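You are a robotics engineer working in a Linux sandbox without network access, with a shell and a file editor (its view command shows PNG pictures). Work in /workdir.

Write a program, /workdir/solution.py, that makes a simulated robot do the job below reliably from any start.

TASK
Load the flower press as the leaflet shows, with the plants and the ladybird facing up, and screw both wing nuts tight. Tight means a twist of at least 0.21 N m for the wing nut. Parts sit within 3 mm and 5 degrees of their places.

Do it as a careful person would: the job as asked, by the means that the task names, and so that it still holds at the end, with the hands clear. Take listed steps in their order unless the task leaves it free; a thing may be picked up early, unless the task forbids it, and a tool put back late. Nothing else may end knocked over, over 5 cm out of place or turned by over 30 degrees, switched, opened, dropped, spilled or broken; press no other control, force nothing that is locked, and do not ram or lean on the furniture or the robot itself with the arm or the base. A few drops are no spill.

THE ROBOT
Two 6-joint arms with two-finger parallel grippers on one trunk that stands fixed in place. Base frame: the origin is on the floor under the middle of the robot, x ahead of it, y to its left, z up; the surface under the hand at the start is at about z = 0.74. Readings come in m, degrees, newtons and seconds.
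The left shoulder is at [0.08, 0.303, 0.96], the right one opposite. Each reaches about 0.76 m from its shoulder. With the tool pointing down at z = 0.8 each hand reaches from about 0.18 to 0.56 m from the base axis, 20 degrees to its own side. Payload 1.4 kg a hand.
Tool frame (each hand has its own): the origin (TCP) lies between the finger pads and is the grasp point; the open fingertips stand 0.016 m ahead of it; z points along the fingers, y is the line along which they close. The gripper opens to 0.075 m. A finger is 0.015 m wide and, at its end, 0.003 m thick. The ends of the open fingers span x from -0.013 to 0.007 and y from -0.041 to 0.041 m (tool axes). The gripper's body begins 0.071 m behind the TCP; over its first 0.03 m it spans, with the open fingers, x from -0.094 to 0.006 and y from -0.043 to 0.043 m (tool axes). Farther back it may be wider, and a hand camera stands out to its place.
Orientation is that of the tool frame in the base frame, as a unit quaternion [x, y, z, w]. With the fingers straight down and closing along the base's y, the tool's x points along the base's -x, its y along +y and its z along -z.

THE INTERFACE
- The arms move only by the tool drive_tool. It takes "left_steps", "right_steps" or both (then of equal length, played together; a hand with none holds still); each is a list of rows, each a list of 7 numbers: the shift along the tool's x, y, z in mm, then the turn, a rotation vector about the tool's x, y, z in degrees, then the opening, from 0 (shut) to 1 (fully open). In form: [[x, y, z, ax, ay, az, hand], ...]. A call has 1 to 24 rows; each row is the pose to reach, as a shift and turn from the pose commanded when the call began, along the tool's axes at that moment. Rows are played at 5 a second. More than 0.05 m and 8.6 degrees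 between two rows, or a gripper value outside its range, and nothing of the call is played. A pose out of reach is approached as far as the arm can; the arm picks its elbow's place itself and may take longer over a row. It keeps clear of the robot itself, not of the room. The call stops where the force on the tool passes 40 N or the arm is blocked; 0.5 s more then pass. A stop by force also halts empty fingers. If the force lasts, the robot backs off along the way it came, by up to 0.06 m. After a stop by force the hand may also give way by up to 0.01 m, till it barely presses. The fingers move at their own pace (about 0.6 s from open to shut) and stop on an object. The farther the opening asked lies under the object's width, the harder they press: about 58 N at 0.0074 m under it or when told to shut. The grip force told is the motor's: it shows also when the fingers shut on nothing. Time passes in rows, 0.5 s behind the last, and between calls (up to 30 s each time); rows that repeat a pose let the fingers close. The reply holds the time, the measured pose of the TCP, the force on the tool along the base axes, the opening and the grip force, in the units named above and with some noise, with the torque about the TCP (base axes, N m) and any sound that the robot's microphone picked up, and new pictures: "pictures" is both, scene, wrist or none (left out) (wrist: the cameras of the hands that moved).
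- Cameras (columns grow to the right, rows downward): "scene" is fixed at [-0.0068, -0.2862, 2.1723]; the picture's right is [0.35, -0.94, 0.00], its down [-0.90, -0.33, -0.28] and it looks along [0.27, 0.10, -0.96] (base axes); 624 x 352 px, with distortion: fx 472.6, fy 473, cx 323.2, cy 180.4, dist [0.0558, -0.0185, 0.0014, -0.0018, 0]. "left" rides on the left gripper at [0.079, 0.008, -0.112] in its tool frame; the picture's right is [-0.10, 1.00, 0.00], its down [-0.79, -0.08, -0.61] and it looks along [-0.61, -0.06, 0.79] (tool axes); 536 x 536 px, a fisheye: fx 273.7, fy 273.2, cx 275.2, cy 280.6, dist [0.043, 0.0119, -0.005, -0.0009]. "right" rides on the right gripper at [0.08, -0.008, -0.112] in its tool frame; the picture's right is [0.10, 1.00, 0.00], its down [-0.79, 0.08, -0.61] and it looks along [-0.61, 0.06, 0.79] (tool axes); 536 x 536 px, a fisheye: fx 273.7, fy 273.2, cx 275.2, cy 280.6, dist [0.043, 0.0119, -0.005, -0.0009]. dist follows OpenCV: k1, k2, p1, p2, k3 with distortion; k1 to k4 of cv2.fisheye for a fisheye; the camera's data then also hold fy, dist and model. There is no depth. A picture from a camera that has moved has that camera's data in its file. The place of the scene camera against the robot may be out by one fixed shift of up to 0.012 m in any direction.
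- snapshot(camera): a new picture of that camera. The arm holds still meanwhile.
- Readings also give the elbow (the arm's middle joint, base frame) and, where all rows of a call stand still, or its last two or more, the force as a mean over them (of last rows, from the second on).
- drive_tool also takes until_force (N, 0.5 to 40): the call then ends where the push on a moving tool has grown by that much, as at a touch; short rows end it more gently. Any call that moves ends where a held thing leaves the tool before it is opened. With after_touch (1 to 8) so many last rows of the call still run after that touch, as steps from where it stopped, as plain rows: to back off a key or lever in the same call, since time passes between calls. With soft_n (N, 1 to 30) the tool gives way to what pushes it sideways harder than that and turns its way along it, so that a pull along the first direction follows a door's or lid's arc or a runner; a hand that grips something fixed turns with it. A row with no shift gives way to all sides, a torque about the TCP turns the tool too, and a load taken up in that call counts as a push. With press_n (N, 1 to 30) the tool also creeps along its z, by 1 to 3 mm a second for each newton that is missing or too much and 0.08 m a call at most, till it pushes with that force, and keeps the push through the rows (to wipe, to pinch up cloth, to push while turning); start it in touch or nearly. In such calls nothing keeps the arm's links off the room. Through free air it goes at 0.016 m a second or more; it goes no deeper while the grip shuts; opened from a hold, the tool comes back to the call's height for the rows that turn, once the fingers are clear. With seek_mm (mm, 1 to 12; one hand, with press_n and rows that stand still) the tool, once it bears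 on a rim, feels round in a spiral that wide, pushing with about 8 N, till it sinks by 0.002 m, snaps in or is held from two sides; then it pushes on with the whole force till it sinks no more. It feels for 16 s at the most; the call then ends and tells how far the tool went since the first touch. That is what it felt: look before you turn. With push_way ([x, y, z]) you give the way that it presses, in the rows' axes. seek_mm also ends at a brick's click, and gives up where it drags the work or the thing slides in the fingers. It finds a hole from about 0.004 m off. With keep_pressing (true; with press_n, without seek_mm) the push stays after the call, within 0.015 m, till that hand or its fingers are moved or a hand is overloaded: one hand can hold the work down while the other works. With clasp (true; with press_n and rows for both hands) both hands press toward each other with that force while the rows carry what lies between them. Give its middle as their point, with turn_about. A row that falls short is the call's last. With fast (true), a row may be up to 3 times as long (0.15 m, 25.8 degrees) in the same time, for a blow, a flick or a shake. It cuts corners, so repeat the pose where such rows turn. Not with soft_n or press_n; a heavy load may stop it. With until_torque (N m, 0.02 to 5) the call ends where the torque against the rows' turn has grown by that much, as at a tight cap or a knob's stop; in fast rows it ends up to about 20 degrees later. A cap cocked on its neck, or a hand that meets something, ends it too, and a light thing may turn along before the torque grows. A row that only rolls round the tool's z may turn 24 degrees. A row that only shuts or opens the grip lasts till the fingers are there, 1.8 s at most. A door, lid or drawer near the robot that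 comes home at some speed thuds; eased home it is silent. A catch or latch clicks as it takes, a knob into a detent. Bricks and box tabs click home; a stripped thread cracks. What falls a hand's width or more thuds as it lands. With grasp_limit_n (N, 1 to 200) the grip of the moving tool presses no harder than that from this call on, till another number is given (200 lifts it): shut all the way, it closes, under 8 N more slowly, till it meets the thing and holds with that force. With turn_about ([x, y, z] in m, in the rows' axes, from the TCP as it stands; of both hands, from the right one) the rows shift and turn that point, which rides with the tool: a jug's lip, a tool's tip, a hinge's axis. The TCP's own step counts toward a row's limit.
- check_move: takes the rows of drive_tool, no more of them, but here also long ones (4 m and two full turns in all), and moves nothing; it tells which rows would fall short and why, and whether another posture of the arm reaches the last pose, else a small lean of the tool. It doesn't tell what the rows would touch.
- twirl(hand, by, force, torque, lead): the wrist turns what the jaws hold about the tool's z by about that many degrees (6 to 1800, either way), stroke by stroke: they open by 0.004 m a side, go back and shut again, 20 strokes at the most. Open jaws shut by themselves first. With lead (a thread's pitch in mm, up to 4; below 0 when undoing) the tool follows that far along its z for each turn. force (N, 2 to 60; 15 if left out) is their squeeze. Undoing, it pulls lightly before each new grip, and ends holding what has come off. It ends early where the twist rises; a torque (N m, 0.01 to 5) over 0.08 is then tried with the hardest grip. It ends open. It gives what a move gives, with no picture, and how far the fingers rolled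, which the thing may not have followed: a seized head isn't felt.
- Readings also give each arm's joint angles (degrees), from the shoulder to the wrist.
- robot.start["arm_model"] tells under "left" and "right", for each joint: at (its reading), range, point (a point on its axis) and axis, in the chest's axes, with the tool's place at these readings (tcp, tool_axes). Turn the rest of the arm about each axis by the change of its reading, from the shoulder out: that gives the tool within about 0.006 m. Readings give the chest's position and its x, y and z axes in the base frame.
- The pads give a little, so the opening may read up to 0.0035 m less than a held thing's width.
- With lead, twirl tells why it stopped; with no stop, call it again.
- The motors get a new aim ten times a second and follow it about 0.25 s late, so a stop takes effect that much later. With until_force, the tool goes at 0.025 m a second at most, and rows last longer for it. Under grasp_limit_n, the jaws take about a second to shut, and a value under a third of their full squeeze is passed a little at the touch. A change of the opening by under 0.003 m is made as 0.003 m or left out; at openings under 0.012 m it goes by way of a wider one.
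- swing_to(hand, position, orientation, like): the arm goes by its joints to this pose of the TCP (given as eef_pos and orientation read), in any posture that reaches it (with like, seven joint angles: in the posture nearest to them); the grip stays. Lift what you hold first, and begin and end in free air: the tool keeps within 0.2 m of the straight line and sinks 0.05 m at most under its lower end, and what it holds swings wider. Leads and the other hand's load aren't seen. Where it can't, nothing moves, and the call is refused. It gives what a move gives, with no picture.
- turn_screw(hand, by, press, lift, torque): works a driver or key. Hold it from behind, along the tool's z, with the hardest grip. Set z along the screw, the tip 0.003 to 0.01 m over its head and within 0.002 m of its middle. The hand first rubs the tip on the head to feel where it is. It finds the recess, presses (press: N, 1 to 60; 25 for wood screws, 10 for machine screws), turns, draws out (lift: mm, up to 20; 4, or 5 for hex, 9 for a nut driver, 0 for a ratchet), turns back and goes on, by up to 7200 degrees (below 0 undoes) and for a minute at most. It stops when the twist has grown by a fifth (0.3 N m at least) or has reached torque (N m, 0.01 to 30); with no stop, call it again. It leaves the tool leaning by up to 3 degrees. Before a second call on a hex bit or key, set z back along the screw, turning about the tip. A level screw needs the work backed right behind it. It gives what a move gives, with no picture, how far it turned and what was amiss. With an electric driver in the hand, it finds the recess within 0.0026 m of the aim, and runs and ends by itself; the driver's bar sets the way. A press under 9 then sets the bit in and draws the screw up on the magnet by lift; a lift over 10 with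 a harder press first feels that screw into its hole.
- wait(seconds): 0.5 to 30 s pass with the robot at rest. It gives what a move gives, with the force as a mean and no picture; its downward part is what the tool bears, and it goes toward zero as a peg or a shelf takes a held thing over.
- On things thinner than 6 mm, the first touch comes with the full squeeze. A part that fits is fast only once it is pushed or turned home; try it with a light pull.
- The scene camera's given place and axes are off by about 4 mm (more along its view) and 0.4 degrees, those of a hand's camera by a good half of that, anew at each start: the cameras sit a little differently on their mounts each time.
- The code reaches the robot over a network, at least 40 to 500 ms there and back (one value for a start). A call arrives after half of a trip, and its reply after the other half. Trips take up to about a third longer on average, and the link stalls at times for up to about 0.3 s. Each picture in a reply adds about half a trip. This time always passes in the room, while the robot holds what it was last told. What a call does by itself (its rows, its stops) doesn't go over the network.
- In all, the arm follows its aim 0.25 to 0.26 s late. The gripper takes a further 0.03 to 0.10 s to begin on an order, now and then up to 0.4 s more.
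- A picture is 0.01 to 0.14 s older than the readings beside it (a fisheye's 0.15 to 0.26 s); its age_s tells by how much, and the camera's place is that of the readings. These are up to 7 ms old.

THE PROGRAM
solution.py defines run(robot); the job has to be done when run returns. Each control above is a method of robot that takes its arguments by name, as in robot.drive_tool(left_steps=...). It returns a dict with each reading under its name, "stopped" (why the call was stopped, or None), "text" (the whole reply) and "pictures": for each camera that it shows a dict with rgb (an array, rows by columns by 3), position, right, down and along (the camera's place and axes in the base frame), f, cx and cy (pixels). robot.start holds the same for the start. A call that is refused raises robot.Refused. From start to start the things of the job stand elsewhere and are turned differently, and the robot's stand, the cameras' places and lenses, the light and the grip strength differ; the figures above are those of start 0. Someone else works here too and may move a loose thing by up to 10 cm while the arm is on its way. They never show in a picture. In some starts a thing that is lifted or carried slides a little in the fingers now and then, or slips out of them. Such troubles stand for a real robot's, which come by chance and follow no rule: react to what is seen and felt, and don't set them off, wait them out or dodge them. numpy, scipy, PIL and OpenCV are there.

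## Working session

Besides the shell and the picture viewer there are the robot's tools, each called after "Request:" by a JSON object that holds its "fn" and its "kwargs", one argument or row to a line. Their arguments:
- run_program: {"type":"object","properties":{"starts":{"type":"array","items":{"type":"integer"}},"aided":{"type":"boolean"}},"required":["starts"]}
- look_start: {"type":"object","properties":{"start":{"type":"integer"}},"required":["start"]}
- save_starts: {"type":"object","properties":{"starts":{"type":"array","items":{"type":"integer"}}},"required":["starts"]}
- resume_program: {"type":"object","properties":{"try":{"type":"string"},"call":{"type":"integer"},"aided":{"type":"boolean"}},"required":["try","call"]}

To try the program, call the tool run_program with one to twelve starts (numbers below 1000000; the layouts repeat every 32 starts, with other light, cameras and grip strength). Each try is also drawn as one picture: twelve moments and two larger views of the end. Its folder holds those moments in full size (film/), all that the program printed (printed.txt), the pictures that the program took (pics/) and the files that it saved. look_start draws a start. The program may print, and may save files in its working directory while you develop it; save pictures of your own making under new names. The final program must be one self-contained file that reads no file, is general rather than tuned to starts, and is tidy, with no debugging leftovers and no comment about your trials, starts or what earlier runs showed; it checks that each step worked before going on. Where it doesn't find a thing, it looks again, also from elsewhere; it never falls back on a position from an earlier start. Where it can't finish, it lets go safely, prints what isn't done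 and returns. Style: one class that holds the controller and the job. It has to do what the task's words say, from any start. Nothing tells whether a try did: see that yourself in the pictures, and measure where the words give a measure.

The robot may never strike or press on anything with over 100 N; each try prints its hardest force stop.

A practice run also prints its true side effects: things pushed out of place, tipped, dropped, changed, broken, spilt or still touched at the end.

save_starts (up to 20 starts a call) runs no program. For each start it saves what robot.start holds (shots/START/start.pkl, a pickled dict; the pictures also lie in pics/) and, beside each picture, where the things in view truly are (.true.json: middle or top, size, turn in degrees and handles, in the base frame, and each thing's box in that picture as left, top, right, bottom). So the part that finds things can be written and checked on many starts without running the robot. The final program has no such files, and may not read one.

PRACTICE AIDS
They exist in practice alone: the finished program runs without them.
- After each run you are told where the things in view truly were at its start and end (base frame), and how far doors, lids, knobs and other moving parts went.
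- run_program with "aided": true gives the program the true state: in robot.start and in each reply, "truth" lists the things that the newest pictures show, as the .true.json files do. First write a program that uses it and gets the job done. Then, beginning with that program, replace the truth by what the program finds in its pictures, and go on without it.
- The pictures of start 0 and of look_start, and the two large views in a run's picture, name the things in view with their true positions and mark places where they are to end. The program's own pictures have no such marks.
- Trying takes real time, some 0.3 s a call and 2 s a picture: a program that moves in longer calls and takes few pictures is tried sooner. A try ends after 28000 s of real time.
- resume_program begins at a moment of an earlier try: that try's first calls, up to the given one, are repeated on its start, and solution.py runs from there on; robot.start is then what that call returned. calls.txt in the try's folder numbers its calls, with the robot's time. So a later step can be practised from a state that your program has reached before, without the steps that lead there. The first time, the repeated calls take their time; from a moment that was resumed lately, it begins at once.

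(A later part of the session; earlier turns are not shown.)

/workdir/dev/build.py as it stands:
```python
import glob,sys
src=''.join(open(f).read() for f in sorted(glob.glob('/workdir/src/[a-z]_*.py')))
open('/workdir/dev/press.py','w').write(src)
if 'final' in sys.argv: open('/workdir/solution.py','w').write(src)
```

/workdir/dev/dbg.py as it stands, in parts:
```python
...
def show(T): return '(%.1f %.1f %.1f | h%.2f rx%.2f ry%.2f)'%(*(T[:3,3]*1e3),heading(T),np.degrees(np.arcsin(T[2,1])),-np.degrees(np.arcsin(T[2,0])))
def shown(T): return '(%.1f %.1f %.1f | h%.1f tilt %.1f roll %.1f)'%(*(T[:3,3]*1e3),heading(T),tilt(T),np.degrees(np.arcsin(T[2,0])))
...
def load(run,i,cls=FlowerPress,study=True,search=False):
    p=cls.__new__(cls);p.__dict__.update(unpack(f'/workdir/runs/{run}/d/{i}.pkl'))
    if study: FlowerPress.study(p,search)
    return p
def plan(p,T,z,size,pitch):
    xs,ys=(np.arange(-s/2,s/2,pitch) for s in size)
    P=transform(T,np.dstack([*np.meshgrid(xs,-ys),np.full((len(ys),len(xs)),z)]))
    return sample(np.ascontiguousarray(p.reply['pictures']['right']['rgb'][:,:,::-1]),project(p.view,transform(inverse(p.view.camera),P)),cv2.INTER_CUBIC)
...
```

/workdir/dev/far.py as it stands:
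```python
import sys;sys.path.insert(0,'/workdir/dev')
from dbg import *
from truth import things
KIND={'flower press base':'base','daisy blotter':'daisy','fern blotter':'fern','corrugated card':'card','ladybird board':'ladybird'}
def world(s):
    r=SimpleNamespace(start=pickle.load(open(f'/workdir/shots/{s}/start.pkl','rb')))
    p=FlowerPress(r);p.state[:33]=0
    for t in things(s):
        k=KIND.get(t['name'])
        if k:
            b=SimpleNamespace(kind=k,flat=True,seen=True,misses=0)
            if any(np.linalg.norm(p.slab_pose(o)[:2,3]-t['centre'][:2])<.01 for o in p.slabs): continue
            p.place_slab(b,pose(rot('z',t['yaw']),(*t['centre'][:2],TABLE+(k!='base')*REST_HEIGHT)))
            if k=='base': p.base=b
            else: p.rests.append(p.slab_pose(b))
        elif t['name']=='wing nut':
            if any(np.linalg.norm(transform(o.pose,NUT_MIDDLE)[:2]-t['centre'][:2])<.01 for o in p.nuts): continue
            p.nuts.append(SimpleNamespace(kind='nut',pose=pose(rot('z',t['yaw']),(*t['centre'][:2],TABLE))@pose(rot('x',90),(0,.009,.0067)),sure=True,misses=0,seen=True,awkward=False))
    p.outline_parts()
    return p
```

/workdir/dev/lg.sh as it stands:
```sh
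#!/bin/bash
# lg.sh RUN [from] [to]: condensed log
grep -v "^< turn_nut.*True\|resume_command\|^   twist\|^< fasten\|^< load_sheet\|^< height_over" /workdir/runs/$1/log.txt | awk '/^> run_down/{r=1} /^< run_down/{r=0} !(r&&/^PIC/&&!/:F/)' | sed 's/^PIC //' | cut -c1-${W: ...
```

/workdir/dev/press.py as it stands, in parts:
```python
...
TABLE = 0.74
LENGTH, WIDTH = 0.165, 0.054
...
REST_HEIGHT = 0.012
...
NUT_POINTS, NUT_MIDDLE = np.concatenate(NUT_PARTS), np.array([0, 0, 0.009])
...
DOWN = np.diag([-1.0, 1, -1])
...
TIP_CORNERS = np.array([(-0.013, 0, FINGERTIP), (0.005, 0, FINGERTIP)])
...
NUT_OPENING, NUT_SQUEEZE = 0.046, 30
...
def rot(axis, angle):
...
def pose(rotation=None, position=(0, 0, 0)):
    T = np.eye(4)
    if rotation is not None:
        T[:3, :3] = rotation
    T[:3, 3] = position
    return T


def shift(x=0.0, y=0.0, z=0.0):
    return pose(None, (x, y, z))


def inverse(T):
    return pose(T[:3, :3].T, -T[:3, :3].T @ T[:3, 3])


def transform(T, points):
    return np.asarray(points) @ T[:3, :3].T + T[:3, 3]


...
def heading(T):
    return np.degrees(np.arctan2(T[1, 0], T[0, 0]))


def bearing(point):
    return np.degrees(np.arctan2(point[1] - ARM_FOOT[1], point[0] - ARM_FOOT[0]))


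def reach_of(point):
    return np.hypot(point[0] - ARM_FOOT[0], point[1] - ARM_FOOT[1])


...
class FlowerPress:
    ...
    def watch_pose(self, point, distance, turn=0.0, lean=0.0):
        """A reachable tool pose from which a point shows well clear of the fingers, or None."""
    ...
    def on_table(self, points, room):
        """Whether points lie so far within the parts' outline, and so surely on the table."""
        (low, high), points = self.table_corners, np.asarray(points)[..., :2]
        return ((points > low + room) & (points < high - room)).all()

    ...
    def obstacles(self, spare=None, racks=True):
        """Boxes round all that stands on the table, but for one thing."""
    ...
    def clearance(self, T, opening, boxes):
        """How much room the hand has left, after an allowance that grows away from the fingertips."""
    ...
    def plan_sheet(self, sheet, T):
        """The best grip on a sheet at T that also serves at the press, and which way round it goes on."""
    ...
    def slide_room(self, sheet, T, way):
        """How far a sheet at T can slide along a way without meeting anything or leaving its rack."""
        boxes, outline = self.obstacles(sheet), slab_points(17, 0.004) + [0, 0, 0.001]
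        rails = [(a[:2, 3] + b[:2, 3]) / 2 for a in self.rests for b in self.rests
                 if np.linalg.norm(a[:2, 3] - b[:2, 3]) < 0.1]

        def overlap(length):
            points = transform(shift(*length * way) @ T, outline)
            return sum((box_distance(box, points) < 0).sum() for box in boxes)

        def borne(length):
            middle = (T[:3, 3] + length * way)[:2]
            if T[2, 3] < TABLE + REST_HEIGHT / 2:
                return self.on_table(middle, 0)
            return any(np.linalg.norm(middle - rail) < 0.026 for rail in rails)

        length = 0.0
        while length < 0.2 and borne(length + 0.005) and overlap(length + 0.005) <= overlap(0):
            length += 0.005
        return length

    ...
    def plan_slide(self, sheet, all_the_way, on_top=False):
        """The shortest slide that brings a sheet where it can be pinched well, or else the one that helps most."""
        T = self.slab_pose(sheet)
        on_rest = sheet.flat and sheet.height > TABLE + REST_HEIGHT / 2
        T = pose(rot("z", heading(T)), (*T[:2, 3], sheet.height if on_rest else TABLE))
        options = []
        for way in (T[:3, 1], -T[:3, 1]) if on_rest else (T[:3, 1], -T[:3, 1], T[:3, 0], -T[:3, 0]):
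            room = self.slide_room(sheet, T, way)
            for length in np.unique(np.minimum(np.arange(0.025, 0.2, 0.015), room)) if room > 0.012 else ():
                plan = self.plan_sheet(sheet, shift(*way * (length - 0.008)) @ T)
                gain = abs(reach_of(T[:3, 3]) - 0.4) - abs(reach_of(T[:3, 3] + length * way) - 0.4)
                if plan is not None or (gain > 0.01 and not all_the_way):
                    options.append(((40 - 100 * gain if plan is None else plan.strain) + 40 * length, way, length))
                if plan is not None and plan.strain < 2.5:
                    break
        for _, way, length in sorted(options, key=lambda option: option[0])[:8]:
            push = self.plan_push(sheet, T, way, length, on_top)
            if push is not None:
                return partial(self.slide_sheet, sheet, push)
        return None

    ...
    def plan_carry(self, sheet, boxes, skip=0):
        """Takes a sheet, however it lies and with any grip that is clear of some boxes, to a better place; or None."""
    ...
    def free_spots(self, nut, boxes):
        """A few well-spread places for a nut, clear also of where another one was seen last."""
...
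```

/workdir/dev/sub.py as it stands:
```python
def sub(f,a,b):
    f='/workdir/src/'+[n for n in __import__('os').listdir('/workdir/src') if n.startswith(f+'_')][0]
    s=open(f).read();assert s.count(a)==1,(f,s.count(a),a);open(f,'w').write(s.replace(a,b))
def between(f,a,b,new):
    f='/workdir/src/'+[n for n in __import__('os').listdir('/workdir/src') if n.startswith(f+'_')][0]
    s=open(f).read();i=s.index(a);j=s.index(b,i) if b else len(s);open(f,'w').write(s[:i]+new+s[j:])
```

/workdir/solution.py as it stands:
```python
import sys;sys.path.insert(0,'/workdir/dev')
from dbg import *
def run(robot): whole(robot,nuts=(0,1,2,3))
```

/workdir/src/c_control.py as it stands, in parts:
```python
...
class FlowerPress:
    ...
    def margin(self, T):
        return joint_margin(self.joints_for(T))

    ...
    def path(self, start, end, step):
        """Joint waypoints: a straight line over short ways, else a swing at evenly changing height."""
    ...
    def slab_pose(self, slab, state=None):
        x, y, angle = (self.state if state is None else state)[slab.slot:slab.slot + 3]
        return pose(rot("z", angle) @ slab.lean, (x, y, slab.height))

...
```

```bash
cd /workdir && cat > /tmp/t2.py <<'E'
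import sys,time;sys.path.insert(0,'/workdir/dev')
from dbg import *
for i in (67,69,71):
    p=load('042_start159',i,search=True)
    s=[b for b in p.slabs if b.kind=='ladybird'][0];T=p.slab_pose(s)
    print(show(T),'reach',reach_of(T[:3,3]))
    if i==67:
        for R in p.rests: print('  rest',show(R),transform(inverse(R),T[:3,3])*1e3)
    for way in (T[:3,1],-T[:3,1]): print('  way',way,p.slide_room(s,T,way))
    for d in (0,.01,.02,.03,.04,.06):
        pl=p.plan_sheet(s,shift(*d*T[:3,1])@T);print('   ',d,pl and pl.strain,end='')
    t=time.time()
    for a in (True,False):
        r=p.plan_slide(s,a);print('\n  slide',a,r and (1e3*(r.args[1].end-r.args[1].start)[:2,3],r.args[1].opening),end='')
    print('\n  carry',p.plan_carry(s,p.obstacles(s)) is not None,time.time()-t)
E
python /tmp/t2.py
```

```text
(645.5 -0.7 752.0 | h103.54 rx0.00 ry-0.00) reach 0.6576113328428093
  rest (524.6 -58.0 752.0 | h114.55 rx0.00 ry-0.00) [   1.85 -133.82    0.00]
  rest (546.8 -522.8 752.0 | h94.83 rx0.00 ry-0.00) [ 511.96 -142.38    0.00]
  rest (636.5 -515.4 752.0 | h94.81 rx0.00 ry-0.00) [512.14 -52.15   0.00]
  rest (606.2 -20.4 752.0 | h114.35 rx0.00 ry-0.00) [  1.73 -43.91   0.00]
  rest (687.3 16.6 752.0 | h113.97 rx0.00 ry-0.00) [  1.19  45.19   0.00]
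  way [-0.97 -0.23  0.00] 0.10500000000000002
  way [ 0.97  0.23 -0.00] 0.06499999999999999
    0 None    0.01 None    0.02 None    0.03 None    0.04 None    0.06 None
  slide True (array([-66.11, -15.93]), 0.0)
  slide False (array([-66.11, -15.93]), 0.0)
  carry False 2.0125322341918945
(600.1 -11.2 752.0 | h97.42 rx0.00 ry-0.00) reach 0.612435096990172
  way [-0.99 -0.13  0.00] 0.015
  way [ 0.99  0.13 -0.00] 0.11000000000000003
    0 None    0.01 None    0.02 None    0.03 6.0    0.04 4.5    0.06 3.0
  slide True None
  slide False (array([-22.81,  -2.97]), 0.045)
  carry False 1.3424437046051025
(589.0 -10.9 752.0 | h96.79 rx0.00 ry-0.00) reach 0.6028750908727529
  way [-0.99 -0.12  0.00] 0.005
  way [ 0.99  0.12 -0.00] 0.12000000000000004
    0 None    0.01 8.0    0.02 6.0    0.03 4.5    0.04 4.0    0.06 2.0
  slide True None
  slide False None
  carry False 1.3868210315704346
```

```bash
cd /workdir && cat > /tmp/e2.py <<'E'
import sys;sys.path.insert(0,'/workdir/dev')
from sub import *
sub('e','''        rails = [(a[:2, 3] + b[:2, 3]) / 2 for a in self.rests for b in self.rests
''','''        rails = [pose(a[:3, :3], (a + b)[:3, 3] / 2) for a in self.rests for b in self.rests
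''')
sub('e','''            middle = (T[:3, 3] + length * way)[:2]
            if T[2, 3] < TABLE + REST_HEIGHT / 2:
                return self.on_table(middle, 0)
            return any(np.linalg.norm(middle - rail) < 0.026 for rail in rails)
''','''            ends = transform(T, [(-LENGTH / 2, 0, 0), (LENGTH / 2, 0, 0)]) + length * way
            if T[2, 3] < TABLE + REST_HEIGHT / 2:
                return self.on_table(ends.mean(0), 0)
            spans = [transform(inverse(rail), ends) for rail in rails]
            return any(span[:, 0].min() < -0.05 and span[:, 0].max() > 0.05 and abs(span[:, 1].mean()) < 0.026
                       for span in spans)
''')
sub('e','''        for way in (T[:3, 1], -T[:3, 1]) if on_rest else (T[:3, 1], -T[:3, 1], T[:3, 0], -T[:3, 0]):
''','''        for way, risk in ((T[:3, 1], 0), (-T[:3, 1], 0), (T[:3, 0], 10 * on_rest), (-T[:3, 0], 10 * on_rest)):
''')
sub('e','''                    options.append(((40 - 100 * gain if plan is None else plan.strain) + 40 * length, way, length))
''','''                    strain = 40 - 100 * gain if plan is None else plan.strain
                    options.append((strain + risk + 40 * length, way, length))
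''')
E
python /tmp/e2.py && python dev/build.py && python /tmp/t2.py | grep -v rest; cat dev/far2.py
```

```text
(645.5 -0.7 752.0 | h103.54 rx0.00 ry-0.00) reach 0.6576113328428093
  way [-0.97 -0.23  0.00] 0.15000000000000005
  way [ 0.97  0.23 -0.00] 0.06999999999999999
    0 None    0.01 None    0.02 None    0.03 None    0.04 None    0.06 None
  slide True (array([-66.11, -15.93]), 0.0)
  slide False (array([-66.11, -15.93]), 0.0)
  carry False 4.730242490768433
(600.1 -11.2 752.0 | h97.42 rx0.00 ry-0.00) reach 0.612435096990172
  way [-0.99 -0.13  0.00] 0.05999999999999999
  way [ 0.99  0.13 -0.00] 0.12000000000000004
    0 None    0.01 None    0.02 None    0.03 6.0    0.04 4.5    0.06 3.0
  slide True (array([-67.43,  -8.79]), 0.045)
  slide False (array([-67.43,  -8.79]), 0.045)
  carry False 2.7865071296691895
(589.0 -10.9 752.0 | h96.79 rx0.00 ry-0.00) reach 0.6028750908727529
  way [-0.99 -0.12  0.00] 0.04
  way [ 0.99  0.12 -0.00] 0.13000000000000003
    0 None    0.01 8.0    0.02 6.0    0.03 4.5    0.04 4.0    0.06 2.0
  slide True (array([-47.66,  -5.67]), 0.045)
  slide False (array([-47.66,  -5.67]), 0.045)
  carry False 1.999823808670044
import sys;sys.path.insert(0,'/workdir/dev')
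from far import *
from multiprocessing import Pool
def fake(p,log):
    def slide_sheet(b,push):
        d=(push.end-push.start)[:3,3];d*=(1-.008/np.linalg.norm(d))*(.6 if push.press else 1);T=p.slab_pose(b)
        if not b.flat: T=pose(rot('z',heading(T)),(*T[:2,3],TABLE))
        p.place_slab(b,shift(*d)@T);b.flat=True;log.append('%s%.0f(o%.0f)'%('drag' if push.press else '>',1e3*np.linalg.norm(d),1e3*push.opening))
    def carry_sheet(b,grip,place):
        T=place@inverse(grip);h=TABLE+REST_HEIGHT*any(np.linalg.norm((r-T)[:2,3])<.005 for r in p.rests);p.place_slab(b,pose(rot('z',heading(T)),(*T[:2,3],h)));b.flat=True
        log.append('carry %s a%.0f to %.0f %.0f %.0f h%.0f'%(b.kind,grip[0,3]*1e3,*T[:2,3]*1e3,h*1e3,heading(T)))
    p.slide_sheet,p.carry_sheet=slide_sheet,carry_sheet
def solve(p,b):
    log=[];fake(p,log);f=0
    for i in range(6):
        T=p.slab_pose(b);pl=p.plan_sheet(b,T)
        if pl is not None and pl.strain<=7: break
        log.append('r%.2f %s'%(reach_of(T[:3,3]),'NONE' if pl is None else '%.0f'%pl.strain))
        if not p.free_sheet(b,pl is None,f): log.append('stuck');break
        f+=pl is None
    return pl,' '.join(log)
def one(s):
    p=world(s);out=[];p.choose_way_round()
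    for k in LEAFLET:
        b=min([b for b in p.slabs if b.kind==k],key=lambda b:p.slab_pose(b)[1,3]);pl,t=solve(p,b)
        if t or pl.strain>4 or (pl.turned!=p.turned and k!='card'): out.append(k[:4]+' '+t+(' FAIL' if pl is None else ' s%.0f%s'%(pl.strain,'T'*(pl.turned!=p.turned and k!='card'))))
        p.forget(b);p.stack.append(k)
    t=''
    for n in p.nuts:
        boxes=p.obstacles(n);sp=p.free_spots(n,boxes)
        for f in (0,180):
            T=n.pose@shift(z=.009)@pose(rot('y',f))@shift(z=-.009)
            t+='R' if p.plan_righting(T,boxes,sp) else 'T' if p.plan_transfer(T,boxes,sp) else 'FAIL'
    return '%d %s %s'%(s,t,' | '.join(out))
if __name__=='__main__':
    for l in Pool(2).imap(one,[int(a) for a in sys.argv[1:]] or range(32)): print(l)
```

```bash
cd /workdir && W=170 dev/lg.sh 042_start131 | tail -50
```

```text
< put_nut_down 384 None
65 c 386 t923 base:T(0.98,1) nut:T(1.00,78) nut:T(0.99,78) B 386 -312 180
66 c 388 t927 base:T(0.98,3) nut:T(1.00,81) nut:T(1.00,81) B 386 -312 180
> pick_nut 388 (460.0 -170.2 746.7 | h104.7 tilt 89.4 roll -19.0)  True
67 c 390 t931 base:T(1.00,1) nut:T(0.98,83) nut:T(1.00,80) B 386 -312 180
   low lean 10 miss 0.9 1.0 1.7 
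< pick_nut 396 True
  call 397 t 947.5 tool (401.8 -180.3 824.2 | h14.64 rx0.38 ry10.27) w 0.0 F [3.6, -0.3, -0.9] 0.05 stopped in row 10 (right hand): the held thing left the tool; the comm
68 c 400 t953 base:T(0.98,1) nut:T(0.95,82) nut:T(0.97,75) B 386 -312 180
< put_nut_down 400 None
69 c 403 t958 base:T(0.98,1) nut:T(0.91,81) nut:T(0.96,76) B 386 -312 180
70 c 405 t962 base:T(0.99,7) nut:T(0.97,82) nut:T(0.98,62) B 386 -312 180
71 c 407 t967 base:T(0.99,1) nut:T(0.86,72) nut:T(0.95,76) B 386 -312 180
> pick_nut 407 (372.2 -183.4 746.7 | h-88.8 tilt 87.7 roll 19.3)  True
72 c 409 t975 base:T(0.92,1) nut:T(0.94,86) nut:F(0.95,42) B 386 -312 180
   low lean -30 miss -3.2 -0.9 2.8 
73 c 424 t1005 base:T(0.98,3) nut:T(0.96,83) nut:T(0.98,71) B 386 -312 180
< pick_nut 424 False
> pick_nut 424 (380.7 -178.8 746.7 | h-56.9 tilt 89.8 roll 16.8)  True
74 c 426 t1010 base:T(0.98,3) nut:T(0.89,84) nut:T(1.00,75) B 386 -312 180
   low lean 10 miss 0.8 0.2 1.1 
< pick_nut 432 True
75 c 434 t1026 base:T(0.98,1) nut:T(0.98,83) nut:T(0.99,74) B 386 -312 180
   low lean 10 miss 0.5 0.4 0.5 hand -5.0 11.0 s100
76 c 441 t1039 base:T(0.98,1) nut:T(0.89,86) nut:T(1.00,70) B 386 -312 180
< put_nut_down 441 None
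> pick_nut 441 (407.4 -175.2 746.7 | h-57.4 tilt 88.8 roll 18.5)  True
77 c 443 t1045 base:T(0.96,1) nut:T(0.92,88) nut:T(0.95,74) B 386 -312 180
   low lean -25 miss -1.8 -0.6 2.6 
  call 448 t 1055.5 tool (394.1 -180.0 764.0 | h31.39 rx0.89 ry-25.96) w 0.0121 F [-0.8, -1.0, 1.2] 0.01 stopped in row 2 (right hand): the held thing left the tool; the 
78 c 454 t1066 base:T(0.97,1) nut:T(0.98,79) nut:T(0.98,72) B 386 -312 180
< pick_nut 454 False
> pick_nut 454 (416.9 -171.1 740.1 | h141.7 tilt 1.1 roll 0.8) 
79 c 456 t1072 base:T(0.99,1) nut:T(1.00,85) B 386 -311 180
   low lean -15 miss 0.9 1.1 0.3 
< pick_nut 460 True
> start_nut 460 nut 1
   DROP (5, 1) 1.03 (314.6 -319.1 825.0 | h-86.05 rx-0.64 ry16.67)
80 c 464 t1090 base:T(0.98,2) nut:T(0.74,60) nut:F(0.05,0) nut:T(0.99,79) B 386 -312 180
< seat_nut 464 False
< start_nut 464 False
> put_away 464
< put_away 466 None
81 c 468 t1102 base:T(0.98,4) nut:T(0.63,71) B 386 -312 180
> put_away 468
< put_away 470 None
    nut (292.4 -316.4 740.2 | h169.6 tilt 2.1 roll -0.0) True 0
    base (386.0 -311.7 740.0 | h179.65 rx0.00 ry-0.00)
   off [ 0.67 -0.51  0.74 -0.05 -1.27  1.62] sag [ 0.00  0.08  0.09  0.63  0.71  0.00] play [-0.12 -0.03 -0.01 -0.04 -0.03 -0.00] 
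   mount [-0.12 -0.06 -0.06  0.38 -1.75 -3.13] +- [ 0.07  0.17  0.21  0.62  0.56  0.57] shift [ 3.01 -8.15  0.39] yield 11.5 lag [-0.27 -1.15 -0.87 -0.60 -0.62 -0.54] [ 0
```

```bash
cd /workdir && cat runs/042_start131/printed.txt; W=130 dev/lg.sh 042_start131 | grep -v "^[0-9]* c " | sed -n 28,200p; python dev/cs.py "042s131:68,72,73,77,80,81" 3 60,20,476,360 1.5
```

```text
Not done: a wing nut couldn't be stood up. 5 of 5 sheets are loaded and 1 of 2 wing nuts are tight.
5 471 81 1206 s
< sits_on_press 129 True
> read_facing 129
< read_facing 133 None
> fasten 133 -1
> pick_nut 135 (425.9 -238.6 746.7 | h140.0 tilt 89.3 roll 3.3)  True
   low lean 25 miss 2.0 0.6 0.1 
< pick_nut 143 True
   low lean -48 miss 0.1 -1.1 1.1 hand -2.4 12.9 s-63
< put_nut_down 153 None
> pick_nut 153 (399.4 -175.3 740.1 | h31.0 tilt 0.7 roll 0.6) 
   low lean -15 miss 0.8 0.3 0.4 
< pick_nut 160 True
> start_nut 160 nut -1
   DROP (5, 0) 0.68 (404.8 -282.4 825.0 | h-135.39 rx5.42 ry3.74)
< seat_nut 165 False
< start_nut 165 False
> put_away 165
< put_away 167 None
> pick_nut 169 (381.1 -235.1 749.8 | h144.6 tilt 118.1 roll 0.7)  True
   low lean 35 miss 2.0 1.1 -0.7 
< pick_nut 180 True
   low lean -48 miss 1.3 0.0 2.0 hand -7.5 14.7 s-82
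< put_nut_down 190 None
> pick_nut 190 (400.8 -173.9 740.1 | h27.2 tilt 0.7 roll 0.5) 
   low lean -15 miss -0.2 0.2 0.7 
< pick_nut 199 True
> start_nut 199 nut -1
   DROP (5, 0) 0.30 (381.8 -212.6 825.0 | h163.58 rx-4.62 ry2.92)
< seat_nut 203 False
< start_nut 203 False
> put_away 203
< put_away 205 None
> pick_nut 207 (349.7 -210.3 750.7 | h-77.1 tilt 119.6 roll 4.0)  True
   low lean -40 miss -1.1 -0.4 3.1 
< pick_nut 220 True
   low lean 45 miss -1.7 -0.6 8.7 hand 2.5 16.6 s79
< put_nut_down 235 None
> pick_nut 235 (297.7 -523.3 740.1 | h-8.2 tilt 0.7 roll 0.3) 
   low lean -15 miss 0.7 -0.8 1.2 
< pick_nut 246 True
> start_nut 246 nut -1
   GAUGE 46 hand -5.1 7.6 s-15 -> hand -4.9 7.2 s-15
< seat_nut 260 True
   GAP 48 1.0 hand -4.1 8.4 s-16 TRUE dxy [ 1.04 -0.37] foot 5 top 24 yaw 3.0 tilt 2 b-178.0
< has_caught 268 True
< start_nut 268 True
> run_down 268 nut
  call 343 t 841.2 tool (452.3 -307.6 799.1 | h-81.61 rx-0.21 ry-14.65) w 0.0316 F [0.6, -0.3, 3.5] -0.15 stopped in row 23 (right
< turn_nut 344 False
> tighten 350 nut
< tighten 363 True
< run_down 365 True
> fasten 365 1
> pick_nut 368 (501.5 -228.1 746.7 | h113.9 tilt 89.8 roll -2.0)  True
   low lean -10 miss -0.1 0.5 1.5 
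< pick_nut 378 True
   DROP (5, 1) 0.63 (441.3 -192.6 825.0 | h-155.50 rx0.07 ry9.76)
< put_nut_down 384 None
> pick_nut 388 (460.0 -170.2 746.7 | h104.7 tilt 89.4 roll -19.0)  True
   low lean 10 miss 0.9 1.0 1.7 
< pick_nut 396 True
  call 397 t 947.5 tool (401.8 -180.3 824.2 | h14.64 rx0.38 ry10.27) w 0.0 F [3.6, -0.3, -0.9] 0.05 stopped in row 10 (right hand)
< put_nut_down 400 None
> pick_nut 407 (372.2 -183.4 746.7 | h-88.8 tilt 87.7 roll 19.3)  True
   low lean -30 miss -3.2 -0.9 2.8 
< pick_nut 424 False
> pick_nut 424 (380.7 -178.8 746.7 | h-56.9 tilt 89.8 roll 16.8)  True
   low lean 10 miss 0.8 0.2 1.1 
< pick_nut 432 True
   low lean 10 miss 0.5 0.4 0.5 hand -5.0 11.0 s100
< put_nut_down 441 None
> pick_nut 441 (407.4 -175.2 746.7 | h-57.4 tilt 88.8 roll 18.5)  True
   low lean -25 miss -1.8 -0.6 2.6 
  call 448 t 1055.5 tool (394.1 -180.0 764.0 | h31.39 rx0.89 ry-25.96) w 0.0121 F [-0.8, -1.0, 1.2] 0.01 stopped in row 2 (right h
< pick_nut 454 False
> pick_nut 454 (416.9 -171.1 740.1 | h141.7 tilt 1.1 roll 0.8) 
   low lean -15 miss 0.9 1.1 0.3 
< pick_nut 460 True
> start_nut 460 nut 1
   DROP (5, 1) 1.03 (314.6 -319.1 825.0 | h-86.05 rx-0.64 ry16.67)
< seat_nut 464 False
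< start_nut 464 False
> put_away 464
< put_away 466 None
> put_away 468
< put_away 470 None
    nut (292.4 -316.4 740.2 | h169.6 tilt 2.1 roll -0.0) True 0
    base (386.0 -311.7 740.0 | h179.65 rx0.00 ry-0.00)
   off [ 0.67 -0.51  0.74 -0.05 -1.27  1.62] sag [ 0.00  0.08  0.09  0.63  0.71  0.00] play [-0.12 -0.03 -0.01 -0.04 -0.03 -0.00] 
   mount [-0.12 -0.06 -0.06  0.38 -1.75 -3.13] +- [ 0.07  0.17  0.21  0.62  0.56  0.57] shift [ 3.01 -8.15  0.39] yield 11.5 lag [
```

View /workdir/view/a.jpg

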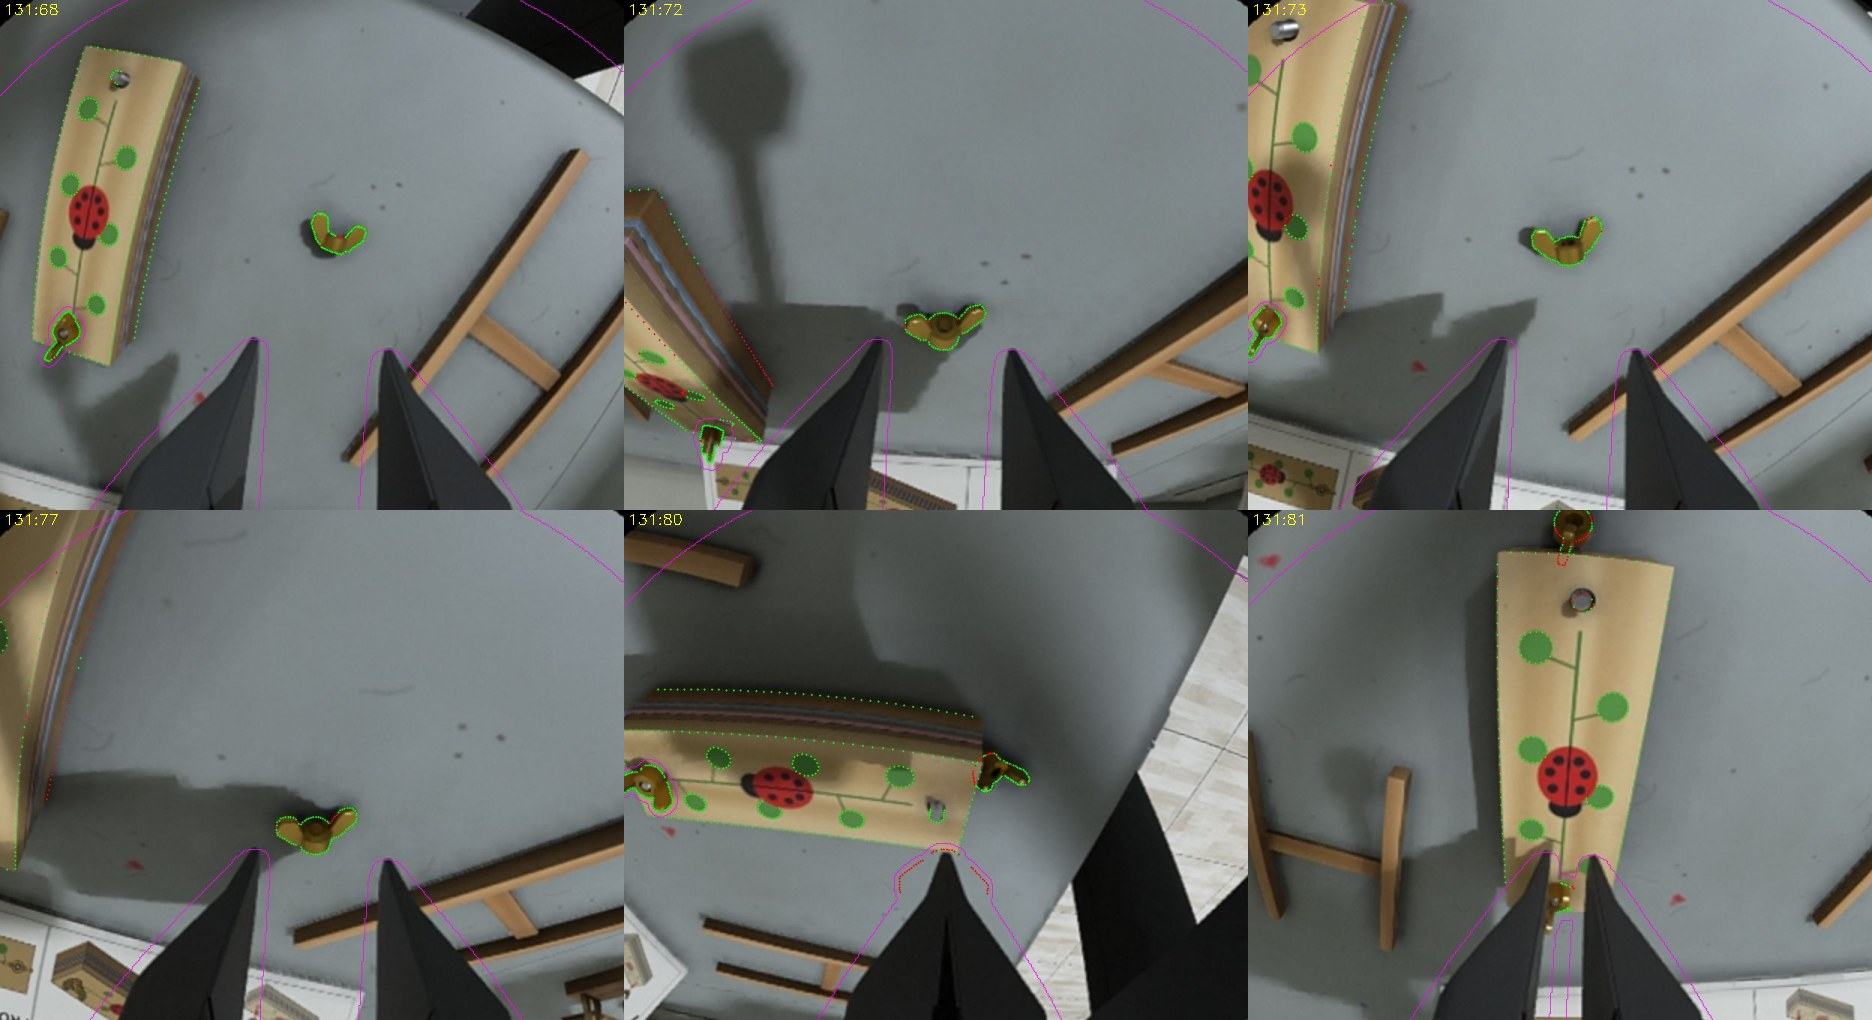

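```bash
cd /workdir && cat > /tmp/t3.py <<'E'
import sys,time;sys.path.insert(0,'/workdir/dev')
from dbg import *
p=load('042_start131',81,search=True)
print([t for t in p.reply['truth'] if t['name']=='wing nut'])
n=p.nuts[0];print(shown(n.pose),p.table_corners)
for d in (.18,.24,.28):
    print(d,[p.watch_pose((*n.pose[:2,3],TABLE),d,t,0) is not None for t in (-60,-50,0,50,60)])
boxes=p.obstacles(n);spots=p.free_spots(n,boxes);print(len(spots))
T=n.pose
for lean in (-20,-10,0,20):
  out=[]
  for turn in range(0,360,30):
    outward = rot("z", bearing(T[:3, 3]))
    R = outward @ rot("y", -lean) @ outward.T @ rot("z", heading(T) + turn) @ DOWN
    corners = TIP_CORNERS @ R.T
    middle = transform(T, NUT_MIDDLE) - corners.mean(0)
    G=pose(R, (*middle[:2], transform(T, NUT_POINTS)[:, 2].min() + .002 - corners[:, 2].min()))
    out.append('%d:%.0f/%.0f'%(turn,p.margin(G),1e3*p.clearance(shift(z=.002)@G,NUT_OPENING,boxes)))
  print(lean,*out)
for r in np.arange(.14,.3,.02):
    print('%.2f'%r,[ '%.0f'%p.margin(pose(rot('y',-l)@DOWN,(.06+r,-.3,.755))) for l in (-40,-30,-20,-10,0,10,20,30)])
E
python /tmp/t3.py
```

```text
[{'name': 'wing nut', 'centre': [0.454, -0.314, 0.786], 'size': [0.033, 0.014, 0.018], 'yaw': -19.0, 'tilt': 0, 'foot_top_z': [0.777, 0.795]}, {'name': 'wing nut', 'centre': [0.291, -0.314, 0.751], 'size': [0.033, 0.014, 0.018], 'yaw': -10.0, 'tilt': 36, 'foot_top_z': [0.734, 0.768]}]
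(292.4 -316.4 740.2 | h169.6 tilt 2.1 roll -0.0) (array([ 0.26, -0.57]), array([ 0.56,  0.06]))
0.18 [False, False, False, False, False]
0.24 [True, True, True, True, True]
0.28 [True, True, True, True, True]
8
-20 0:-55/-10 30:-35/-5 60:-2/-15 90:29/-27 120:43/-19 150:41/-27 180:41/-17 210:41/-15 240:42/-26 270:41/-20 300:11/-25 330:-21/-19
-10 0:-54/-8 30:-35/-5 60:-1/-16 90:30/-23 120:46/-19 150:50/-23 180:51/-17 210:51/-11 240:48/-22 270:43/-20 300:13/-23 330:-20/-17
0 0:-54/-5 30:-34/-5 60:0/-14 90:30/-21 120:35/-19 150:38/-23 180:40/-14 210:40/-11 240:37/-20 270:33/-20 300:14/-22 330:-18/-17
20 0:-52/-2 30:-33/-3 60:2/-11 90:9/-16 120:14/-17 150:17/-15 180:19/-8 210:18/-8 240:16/-15 270:12/-16 300:7/-16 330:-15/-12
0.14 ['35', '45', '37', '28', '19', '10', '0', '-9']
0.16 ['32', '42', '42', '33', '24', '14', '5', '-5']
0.18 ['28', '39', '48', '38', '28', '19', '9', '-1']
0.20 ['25', '36', '47', '43', '33', '23', '13', '4']
0.22 ['21', '32', '44', '48', '38', '28', '18', '8']
0.24 ['17', '29', '41', '53', '43', '33', '23', '13']
0.26 ['13', '25', '38', '50', '48', '38', '27', '17']
0.28 ['8', '21', '34', '48', '54', '43', '32', '22']
```

```bash
cd /workdir && grep -n "" runs/042_start156/log.txt | sed -n '/start_nut.*True/,$p' | cut -d: -f2- | cut -c1-200 | awk '/twist/{printf "%s/%s/%s ",$2,$4,$6;next}{print}' | grep -v "^< turn_nut\|^> tighten" | sed -n 1,40p
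```

```text
< start_nut 217 True
> run_down 217 nut
PIC 42 c 219 t458 base:T(0.99,2) nut:T(0.99,82) B 422 -261 -133 n-b -0.1 -1.5 -1.6 tilt 1 miss 0.4 1.7 5.3 TRUE dxy [-0.76 -0.08] foot -3 top 15 yaw 1.0 tilt 0 b-134.0
0.11/18/95.1 < turn_nut 225 True
PIC 43 c 227 t478 base:T(0.99,1) nut:T(0.99,81) B 421 -261 -133 n-b -0.7 -1.4 -1.9 tilt 1 miss 1.1 -0.9 3.0 TRUE dxy [ 0.24  0.92] foot -3 top 15 yaw -177.0 tilt 0 b-134.0
0.10/18/94.9 < turn_nut 231 True
PIC 44 c 233 t496 base:T(0.99,1) nut:T(1.00,82) B 421 -260 -133 n-b -0.4 -1.6 -2.5 tilt 1 miss -2.2 0.3 3.5 TRUE dxy [-0.76 -0.08] foot -4 top 14 yaw 2.0 tilt 0 b-134.0
0.06/17/95.1 < turn_nut 239 True
PIC 45 c 241 t516 base:T(0.99,1) nut:T(1.00,80) B 421 -260 -133 n-b -0.2 -1.8 -2.9 tilt 1 miss 1.0 -0.7 3.6 TRUE dxy [ 0.24 -0.08] foot -4 top 14 yaw -178.0 tilt 0 b-134.0
0.10/18/95.1 < turn_nut 245 True
PIC 46 c 247 t535 base:T(0.99,0) nut:T(0.99,81) B 421 -260 -133 n-b 0.2 -1.7 -3.4 tilt 1 miss 0.7 1.5 3.6 TRUE dxy [ 0.24 -0.08] foot -5 top 13 yaw 2.0 tilt 0 b-134.0
0.06/17/95.1 < turn_nut 251 True
PIC 47 c 253 t554 base:T(0.99,1) nut:T(0.99,80) B 420 -260 -133 n-b 0.6 -1.7 -4.0 tilt 1 miss 1.1 -0.6 3.8 TRUE dxy [ 0.24 -0.08] foot -5 top 13 yaw -177.0 tilt 0 b-134.0
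0.09/17/95.4 < turn_nut 257 True
PIC 48 c 259 t573 base:T(1.00,0) nut:T(1.00,81) B 420 -260 -133 n-b 0.8 -2.2 -4.4 tilt 1 miss -1.2 -0.3 3.4 TRUE dxy [ 1.24 -0.08] foot -6 top 12 yaw 3.0 tilt 0 b-134.0
0.08/16/96.0 < turn_nut 263 True
PIC 49 c 265 t590 base:T(0.99,0) nut:T(0.99,78) B 419 -260 -133 n-b 0.3 -1.4 -5.3 tilt 1 miss 2.3 -0.9 3.7 TRUE dxy [ 0.24 -0.08] foot -6 top 12 yaw -176.0 tilt 0 b-134.0
0.08/17/94.6 < turn_nut 270 True
PIC 50 c 272 t609 base:T(1.00,0) nut:T(1.00,80) B 419 -260 -133 n-b 0.6 -1.5 -5.8 tilt 1 miss -0.4 -0.7 3.6 TRUE dxy [-0.62  0.73] foot -7 top 11 yaw 2.0 tilt 0 b-133.0
0.10/18/96.0 < turn_nut 276 True
PIC 51 c 278 t628 base:T(0.99,0) nut:T(1.00,80) B 418 -260 -133 n-b 0.5 -1.3 -6.1 tilt 1 miss 0.1 -0.6 3.6 TRUE dxy [ 0.38 -0.27] foot -7 top 11 yaw -177.0 tilt 0 b-133.0
0.08/17/94.9 < turn_nut 282 True
PIC 52 c 284 t647 base:T(0.99,0) nut:T(1.00,79) B 418 -260 -133 n-b 0.6 -1.7 -6.5 tilt 1 miss -0.5 1.1 3.5
  call 287 t 658.0 tool (371.9 -304.7 800.0 | h-83.65 rx-0.66 ry-13.64) w 0.0314 F [-0.1, 0.9, 5.4] 0.0 stopped in row 24 (right hand): the torque grew by the amount asked; t 
PIC 53 c 290 t665 base:T(1.00,0) nut:T(1.00,78) B 418 -260 -132 n-b -0.1 -1.2 -7.1 tilt 1 miss -0.9 0.3 1.6
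0.28/28/-86.4 0.29/29/-89.2 0.30/27/-92.4 0.28/29/-95.2 0.28/29/-98.2 0.37/27/-100.8 0.42/28/-103.9 0.39/28/-106.8 0.40/29/-109.9 0.14/26/-114.7 0.14/28/-117.4 0.16/29/-120.4 < tighten 306 True
PIC 54 c 308 t689 base:T(0.94,0) nut:T(0.99,82) B 418 -260 -134 n-b -0.9 -1.4 -6.7 tilt 1 miss 1.4 1.4 1.7
0.35/26/-114.4 0.35/28/-117.1 0.33/26/-119.7 0.30/26/-123.6 0.11/26/-127.5 0.11/29/-130.5 0.16/28/-133.4 < tighten 319 True
PIC 55 c 321 t707 base:T(0.94,9) nut:F(0.41,41) B 414 -262 -134
> return_to_nut 321 nut
> resume_command 323
< resume_command 324 None
PIC 56 c 326 t716 base:T(0.98,8) nut:T(0.94,78) B 412 -263 -134
PIC 57 c 328 t723 base:T(1.00,1) nut:T(0.99,80) B 412 -263 -134 n-b -0.7 -1.1 -6.9 tilt 1 miss 6.5 0.1 38.3
PIC 58 c 331 t730 base:T(0.96,0) nut:T(0.98,81) B 412 -263 -134 n-b -1.1 -1.0 -6.7 tilt 2 miss 0.0 0.0 3.0
< return_to_nut 331 True
0.37/27/-121.6 0.41/27/-124.5 0.34/27/-127.9 0.17/25/-131.8 0.05/25/-135.1 0.13/28/-138.1 0.18/28/-141.0 < tighten 341 True
PIC 59 c 343 t746 base:T(0.92,4) nut:T(0.99,77) B 410 -265 -135 n-b -0.9 -0.5 -7.6 tilt 1 miss 2.0 1.6 4.5
0.38/27/-129.5 0.42/26/-132.2 0.31/26/-135.7 0.11/25/-139.6 0.17/27/-143.0 0.13/27/-146.2 0.15/29/-148.8 < tighten 355 True
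PIC 60 c 357 t766 base:T(0.94,3) nut:T(0.98,75) B 408 -267 -136 n-b -1.2 -0.4 -7.5 tilt 1 miss 4.3 1.6 6.0
```

```bash
cd /workdir && W=170 dev/lg.sh 042_start151 | tail -42; sed -n 120,136p runs/042_start151/calls.txt | cut -c1-150
```

```text
38 c 191 t434 base:T(0.73,32) B 493 -265 -31
39 c 194 t444 base:F(0.69,-1) nut:T(0.94,79) B 493 -265 -31
40 c 196 t450 base:N nut:T(0.91,79) nut:T(0.98,83) B 493 -265 -31
41 c 198 t456 base:T(0.88,3) nut:T(0.99,84) nut:T(0.86,86) B 492 -265 -31
42 c 200 t462 base:T(1.00,4) B 493 -265 -31
43 c 202 t470 base:T(0.80,0) nut:T(0.99,84) nut:T(0.93,84) B 492 -265 -31
44 c 204 t476 base:T(0.78,4) B 493 -265 -31
45 c 206 t482 base:N B 493 -265 -31
46 c 208 t488 base:N B 493 -265 -31
47 c 210 t494 base:F(0.45,-1) lady:T(1.00,-1) B 493 -265 -31
   pick ladybird (494.9 -270.5 776.8 | h-32.25 rx-0.15 ry-6.34) ASLANT along -4 lean 0
48 c 212 t500 base:F(0.54,-1) lady:T(0.98,-1) B 493 -265 -31
< pick_sheet 216 True
  call 217 t 511.3 tool (454.8 -315.2 811.0 | h-31.25 rx-0.30 ry-0.07) w 0.0364 F [0.6, 0.2, 1.7] -0.03 stopped in row 7 (right hand): the held thing left the tool; the c
49 c 218 t512 base:T(0.96,2) nut:T(0.92,84) nut:T(0.87,84) lady:F B 493 -265 -31
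< thread_sheet 218 False
50 c 223 t524 base:T(1.00,3) nut:T(0.87,87) B 493 -265 -31
51 c 225 t530 base:T(1.00,6) B 493 -265 -31
52 c 228 t540 base:T(1.00,2) nut:T(1.00,77) nut:T(0.99,78) B 493 -265 -31
53 c 230 t546 base:T(1.00,2) B 493 -265 -31
54 c 232 t550 base:T(0.99,3) nut:T(1.00,86) nut:T(0.98,84) B 493 -265 -31
55 c 234 t556 base:T(1.00,1) nut:T(0.99,82) nut:T(1.00,87) B 493 -265 -31
56 c 236 t562 base:T(0.99,2) B 493 -265 -31
57 c 238 t567 base:T(1.00,4) B 493 -265 -31
58 c 240 t572 base:T(1.00,7) B 495 -262 -31
59 c 243 t583 base:T(0.97,9) nut:T(0.97,77) B 494 -263 -30
60 c 245 t589 base:N nut:T(0.93,78) nut:T(0.99,84) B 494 -263 -30
61 c 247 t595 base:T(1.00,3) nut:T(0.96,82) nut:T(0.92,84) B 495 -262 -30
62 c 249 t601 base:T(1.00,1) B 494 -263 -30
63 c 251 t608 base:T(0.98,4) nut:T(0.98,85) nut:T(0.92,84) B 494 -263 -30
64 c 253 t615 base:T(1.00,7) B 495 -264 -30
65 c 255 t620 base:N B 495 -264 -30
66 c 257 t627 base:N B 495 -264 -30
67 c 259 t633 base:T(1.00,1) B 495 -268 -32
68 c 261 t639 base:N B 495 -268 -32
> put_away 261
< put_away 263 None
    nut (334.0 -516.3 746.7 | h18.3 tilt 89.6 roll -1.3) True 0
    nut (362.6 -438.7 746.7 | h-70.1 tilt 89.3 roll 1.7) True 0
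    base (494.9 -268.0 740.0 | h-31.65 rx0.00 ry-0.00)
   off [ 0.15  0.15 -0.33 -6.25 -0.64  1.29] sag [ 0.00  0.17  0.32  0.20 -1.32  0.00] play [-0.15 -0.02 -0.01 -0.01 -0.15 -0.02] 
   mount [ 0.06 -0.06  0.04 -0.98  1.84  1.00] +- [ 0.08  0.17  0.22  0.65  0.72  0.76] shift [-26.17  -8.03   2.61] yield 8.9 lag [-0.07 -1.15 -0.68 -0.73 -0.50 -0.47] [
120 265.5 s drive_tool
121 266.6 s drive_tool
122 271.1 s drive_tool
123 272.3 s drive_tool
124 274.2 s drive_tool
125 275.8 s drive_tool
126 277.9 s drive_tool
127 279.4 s drive_tool
128 280.9 s drive_tool
129 283.1 s drive_tool
130 285.1 s drive_tool
131 287.1 s drive_tool
132 288.9 s drive_tool
133 291.4 s drive_tool
134 292.5 s drive_tool
135 298.5 s drive_tool
136 299.6 s drive_tool
```

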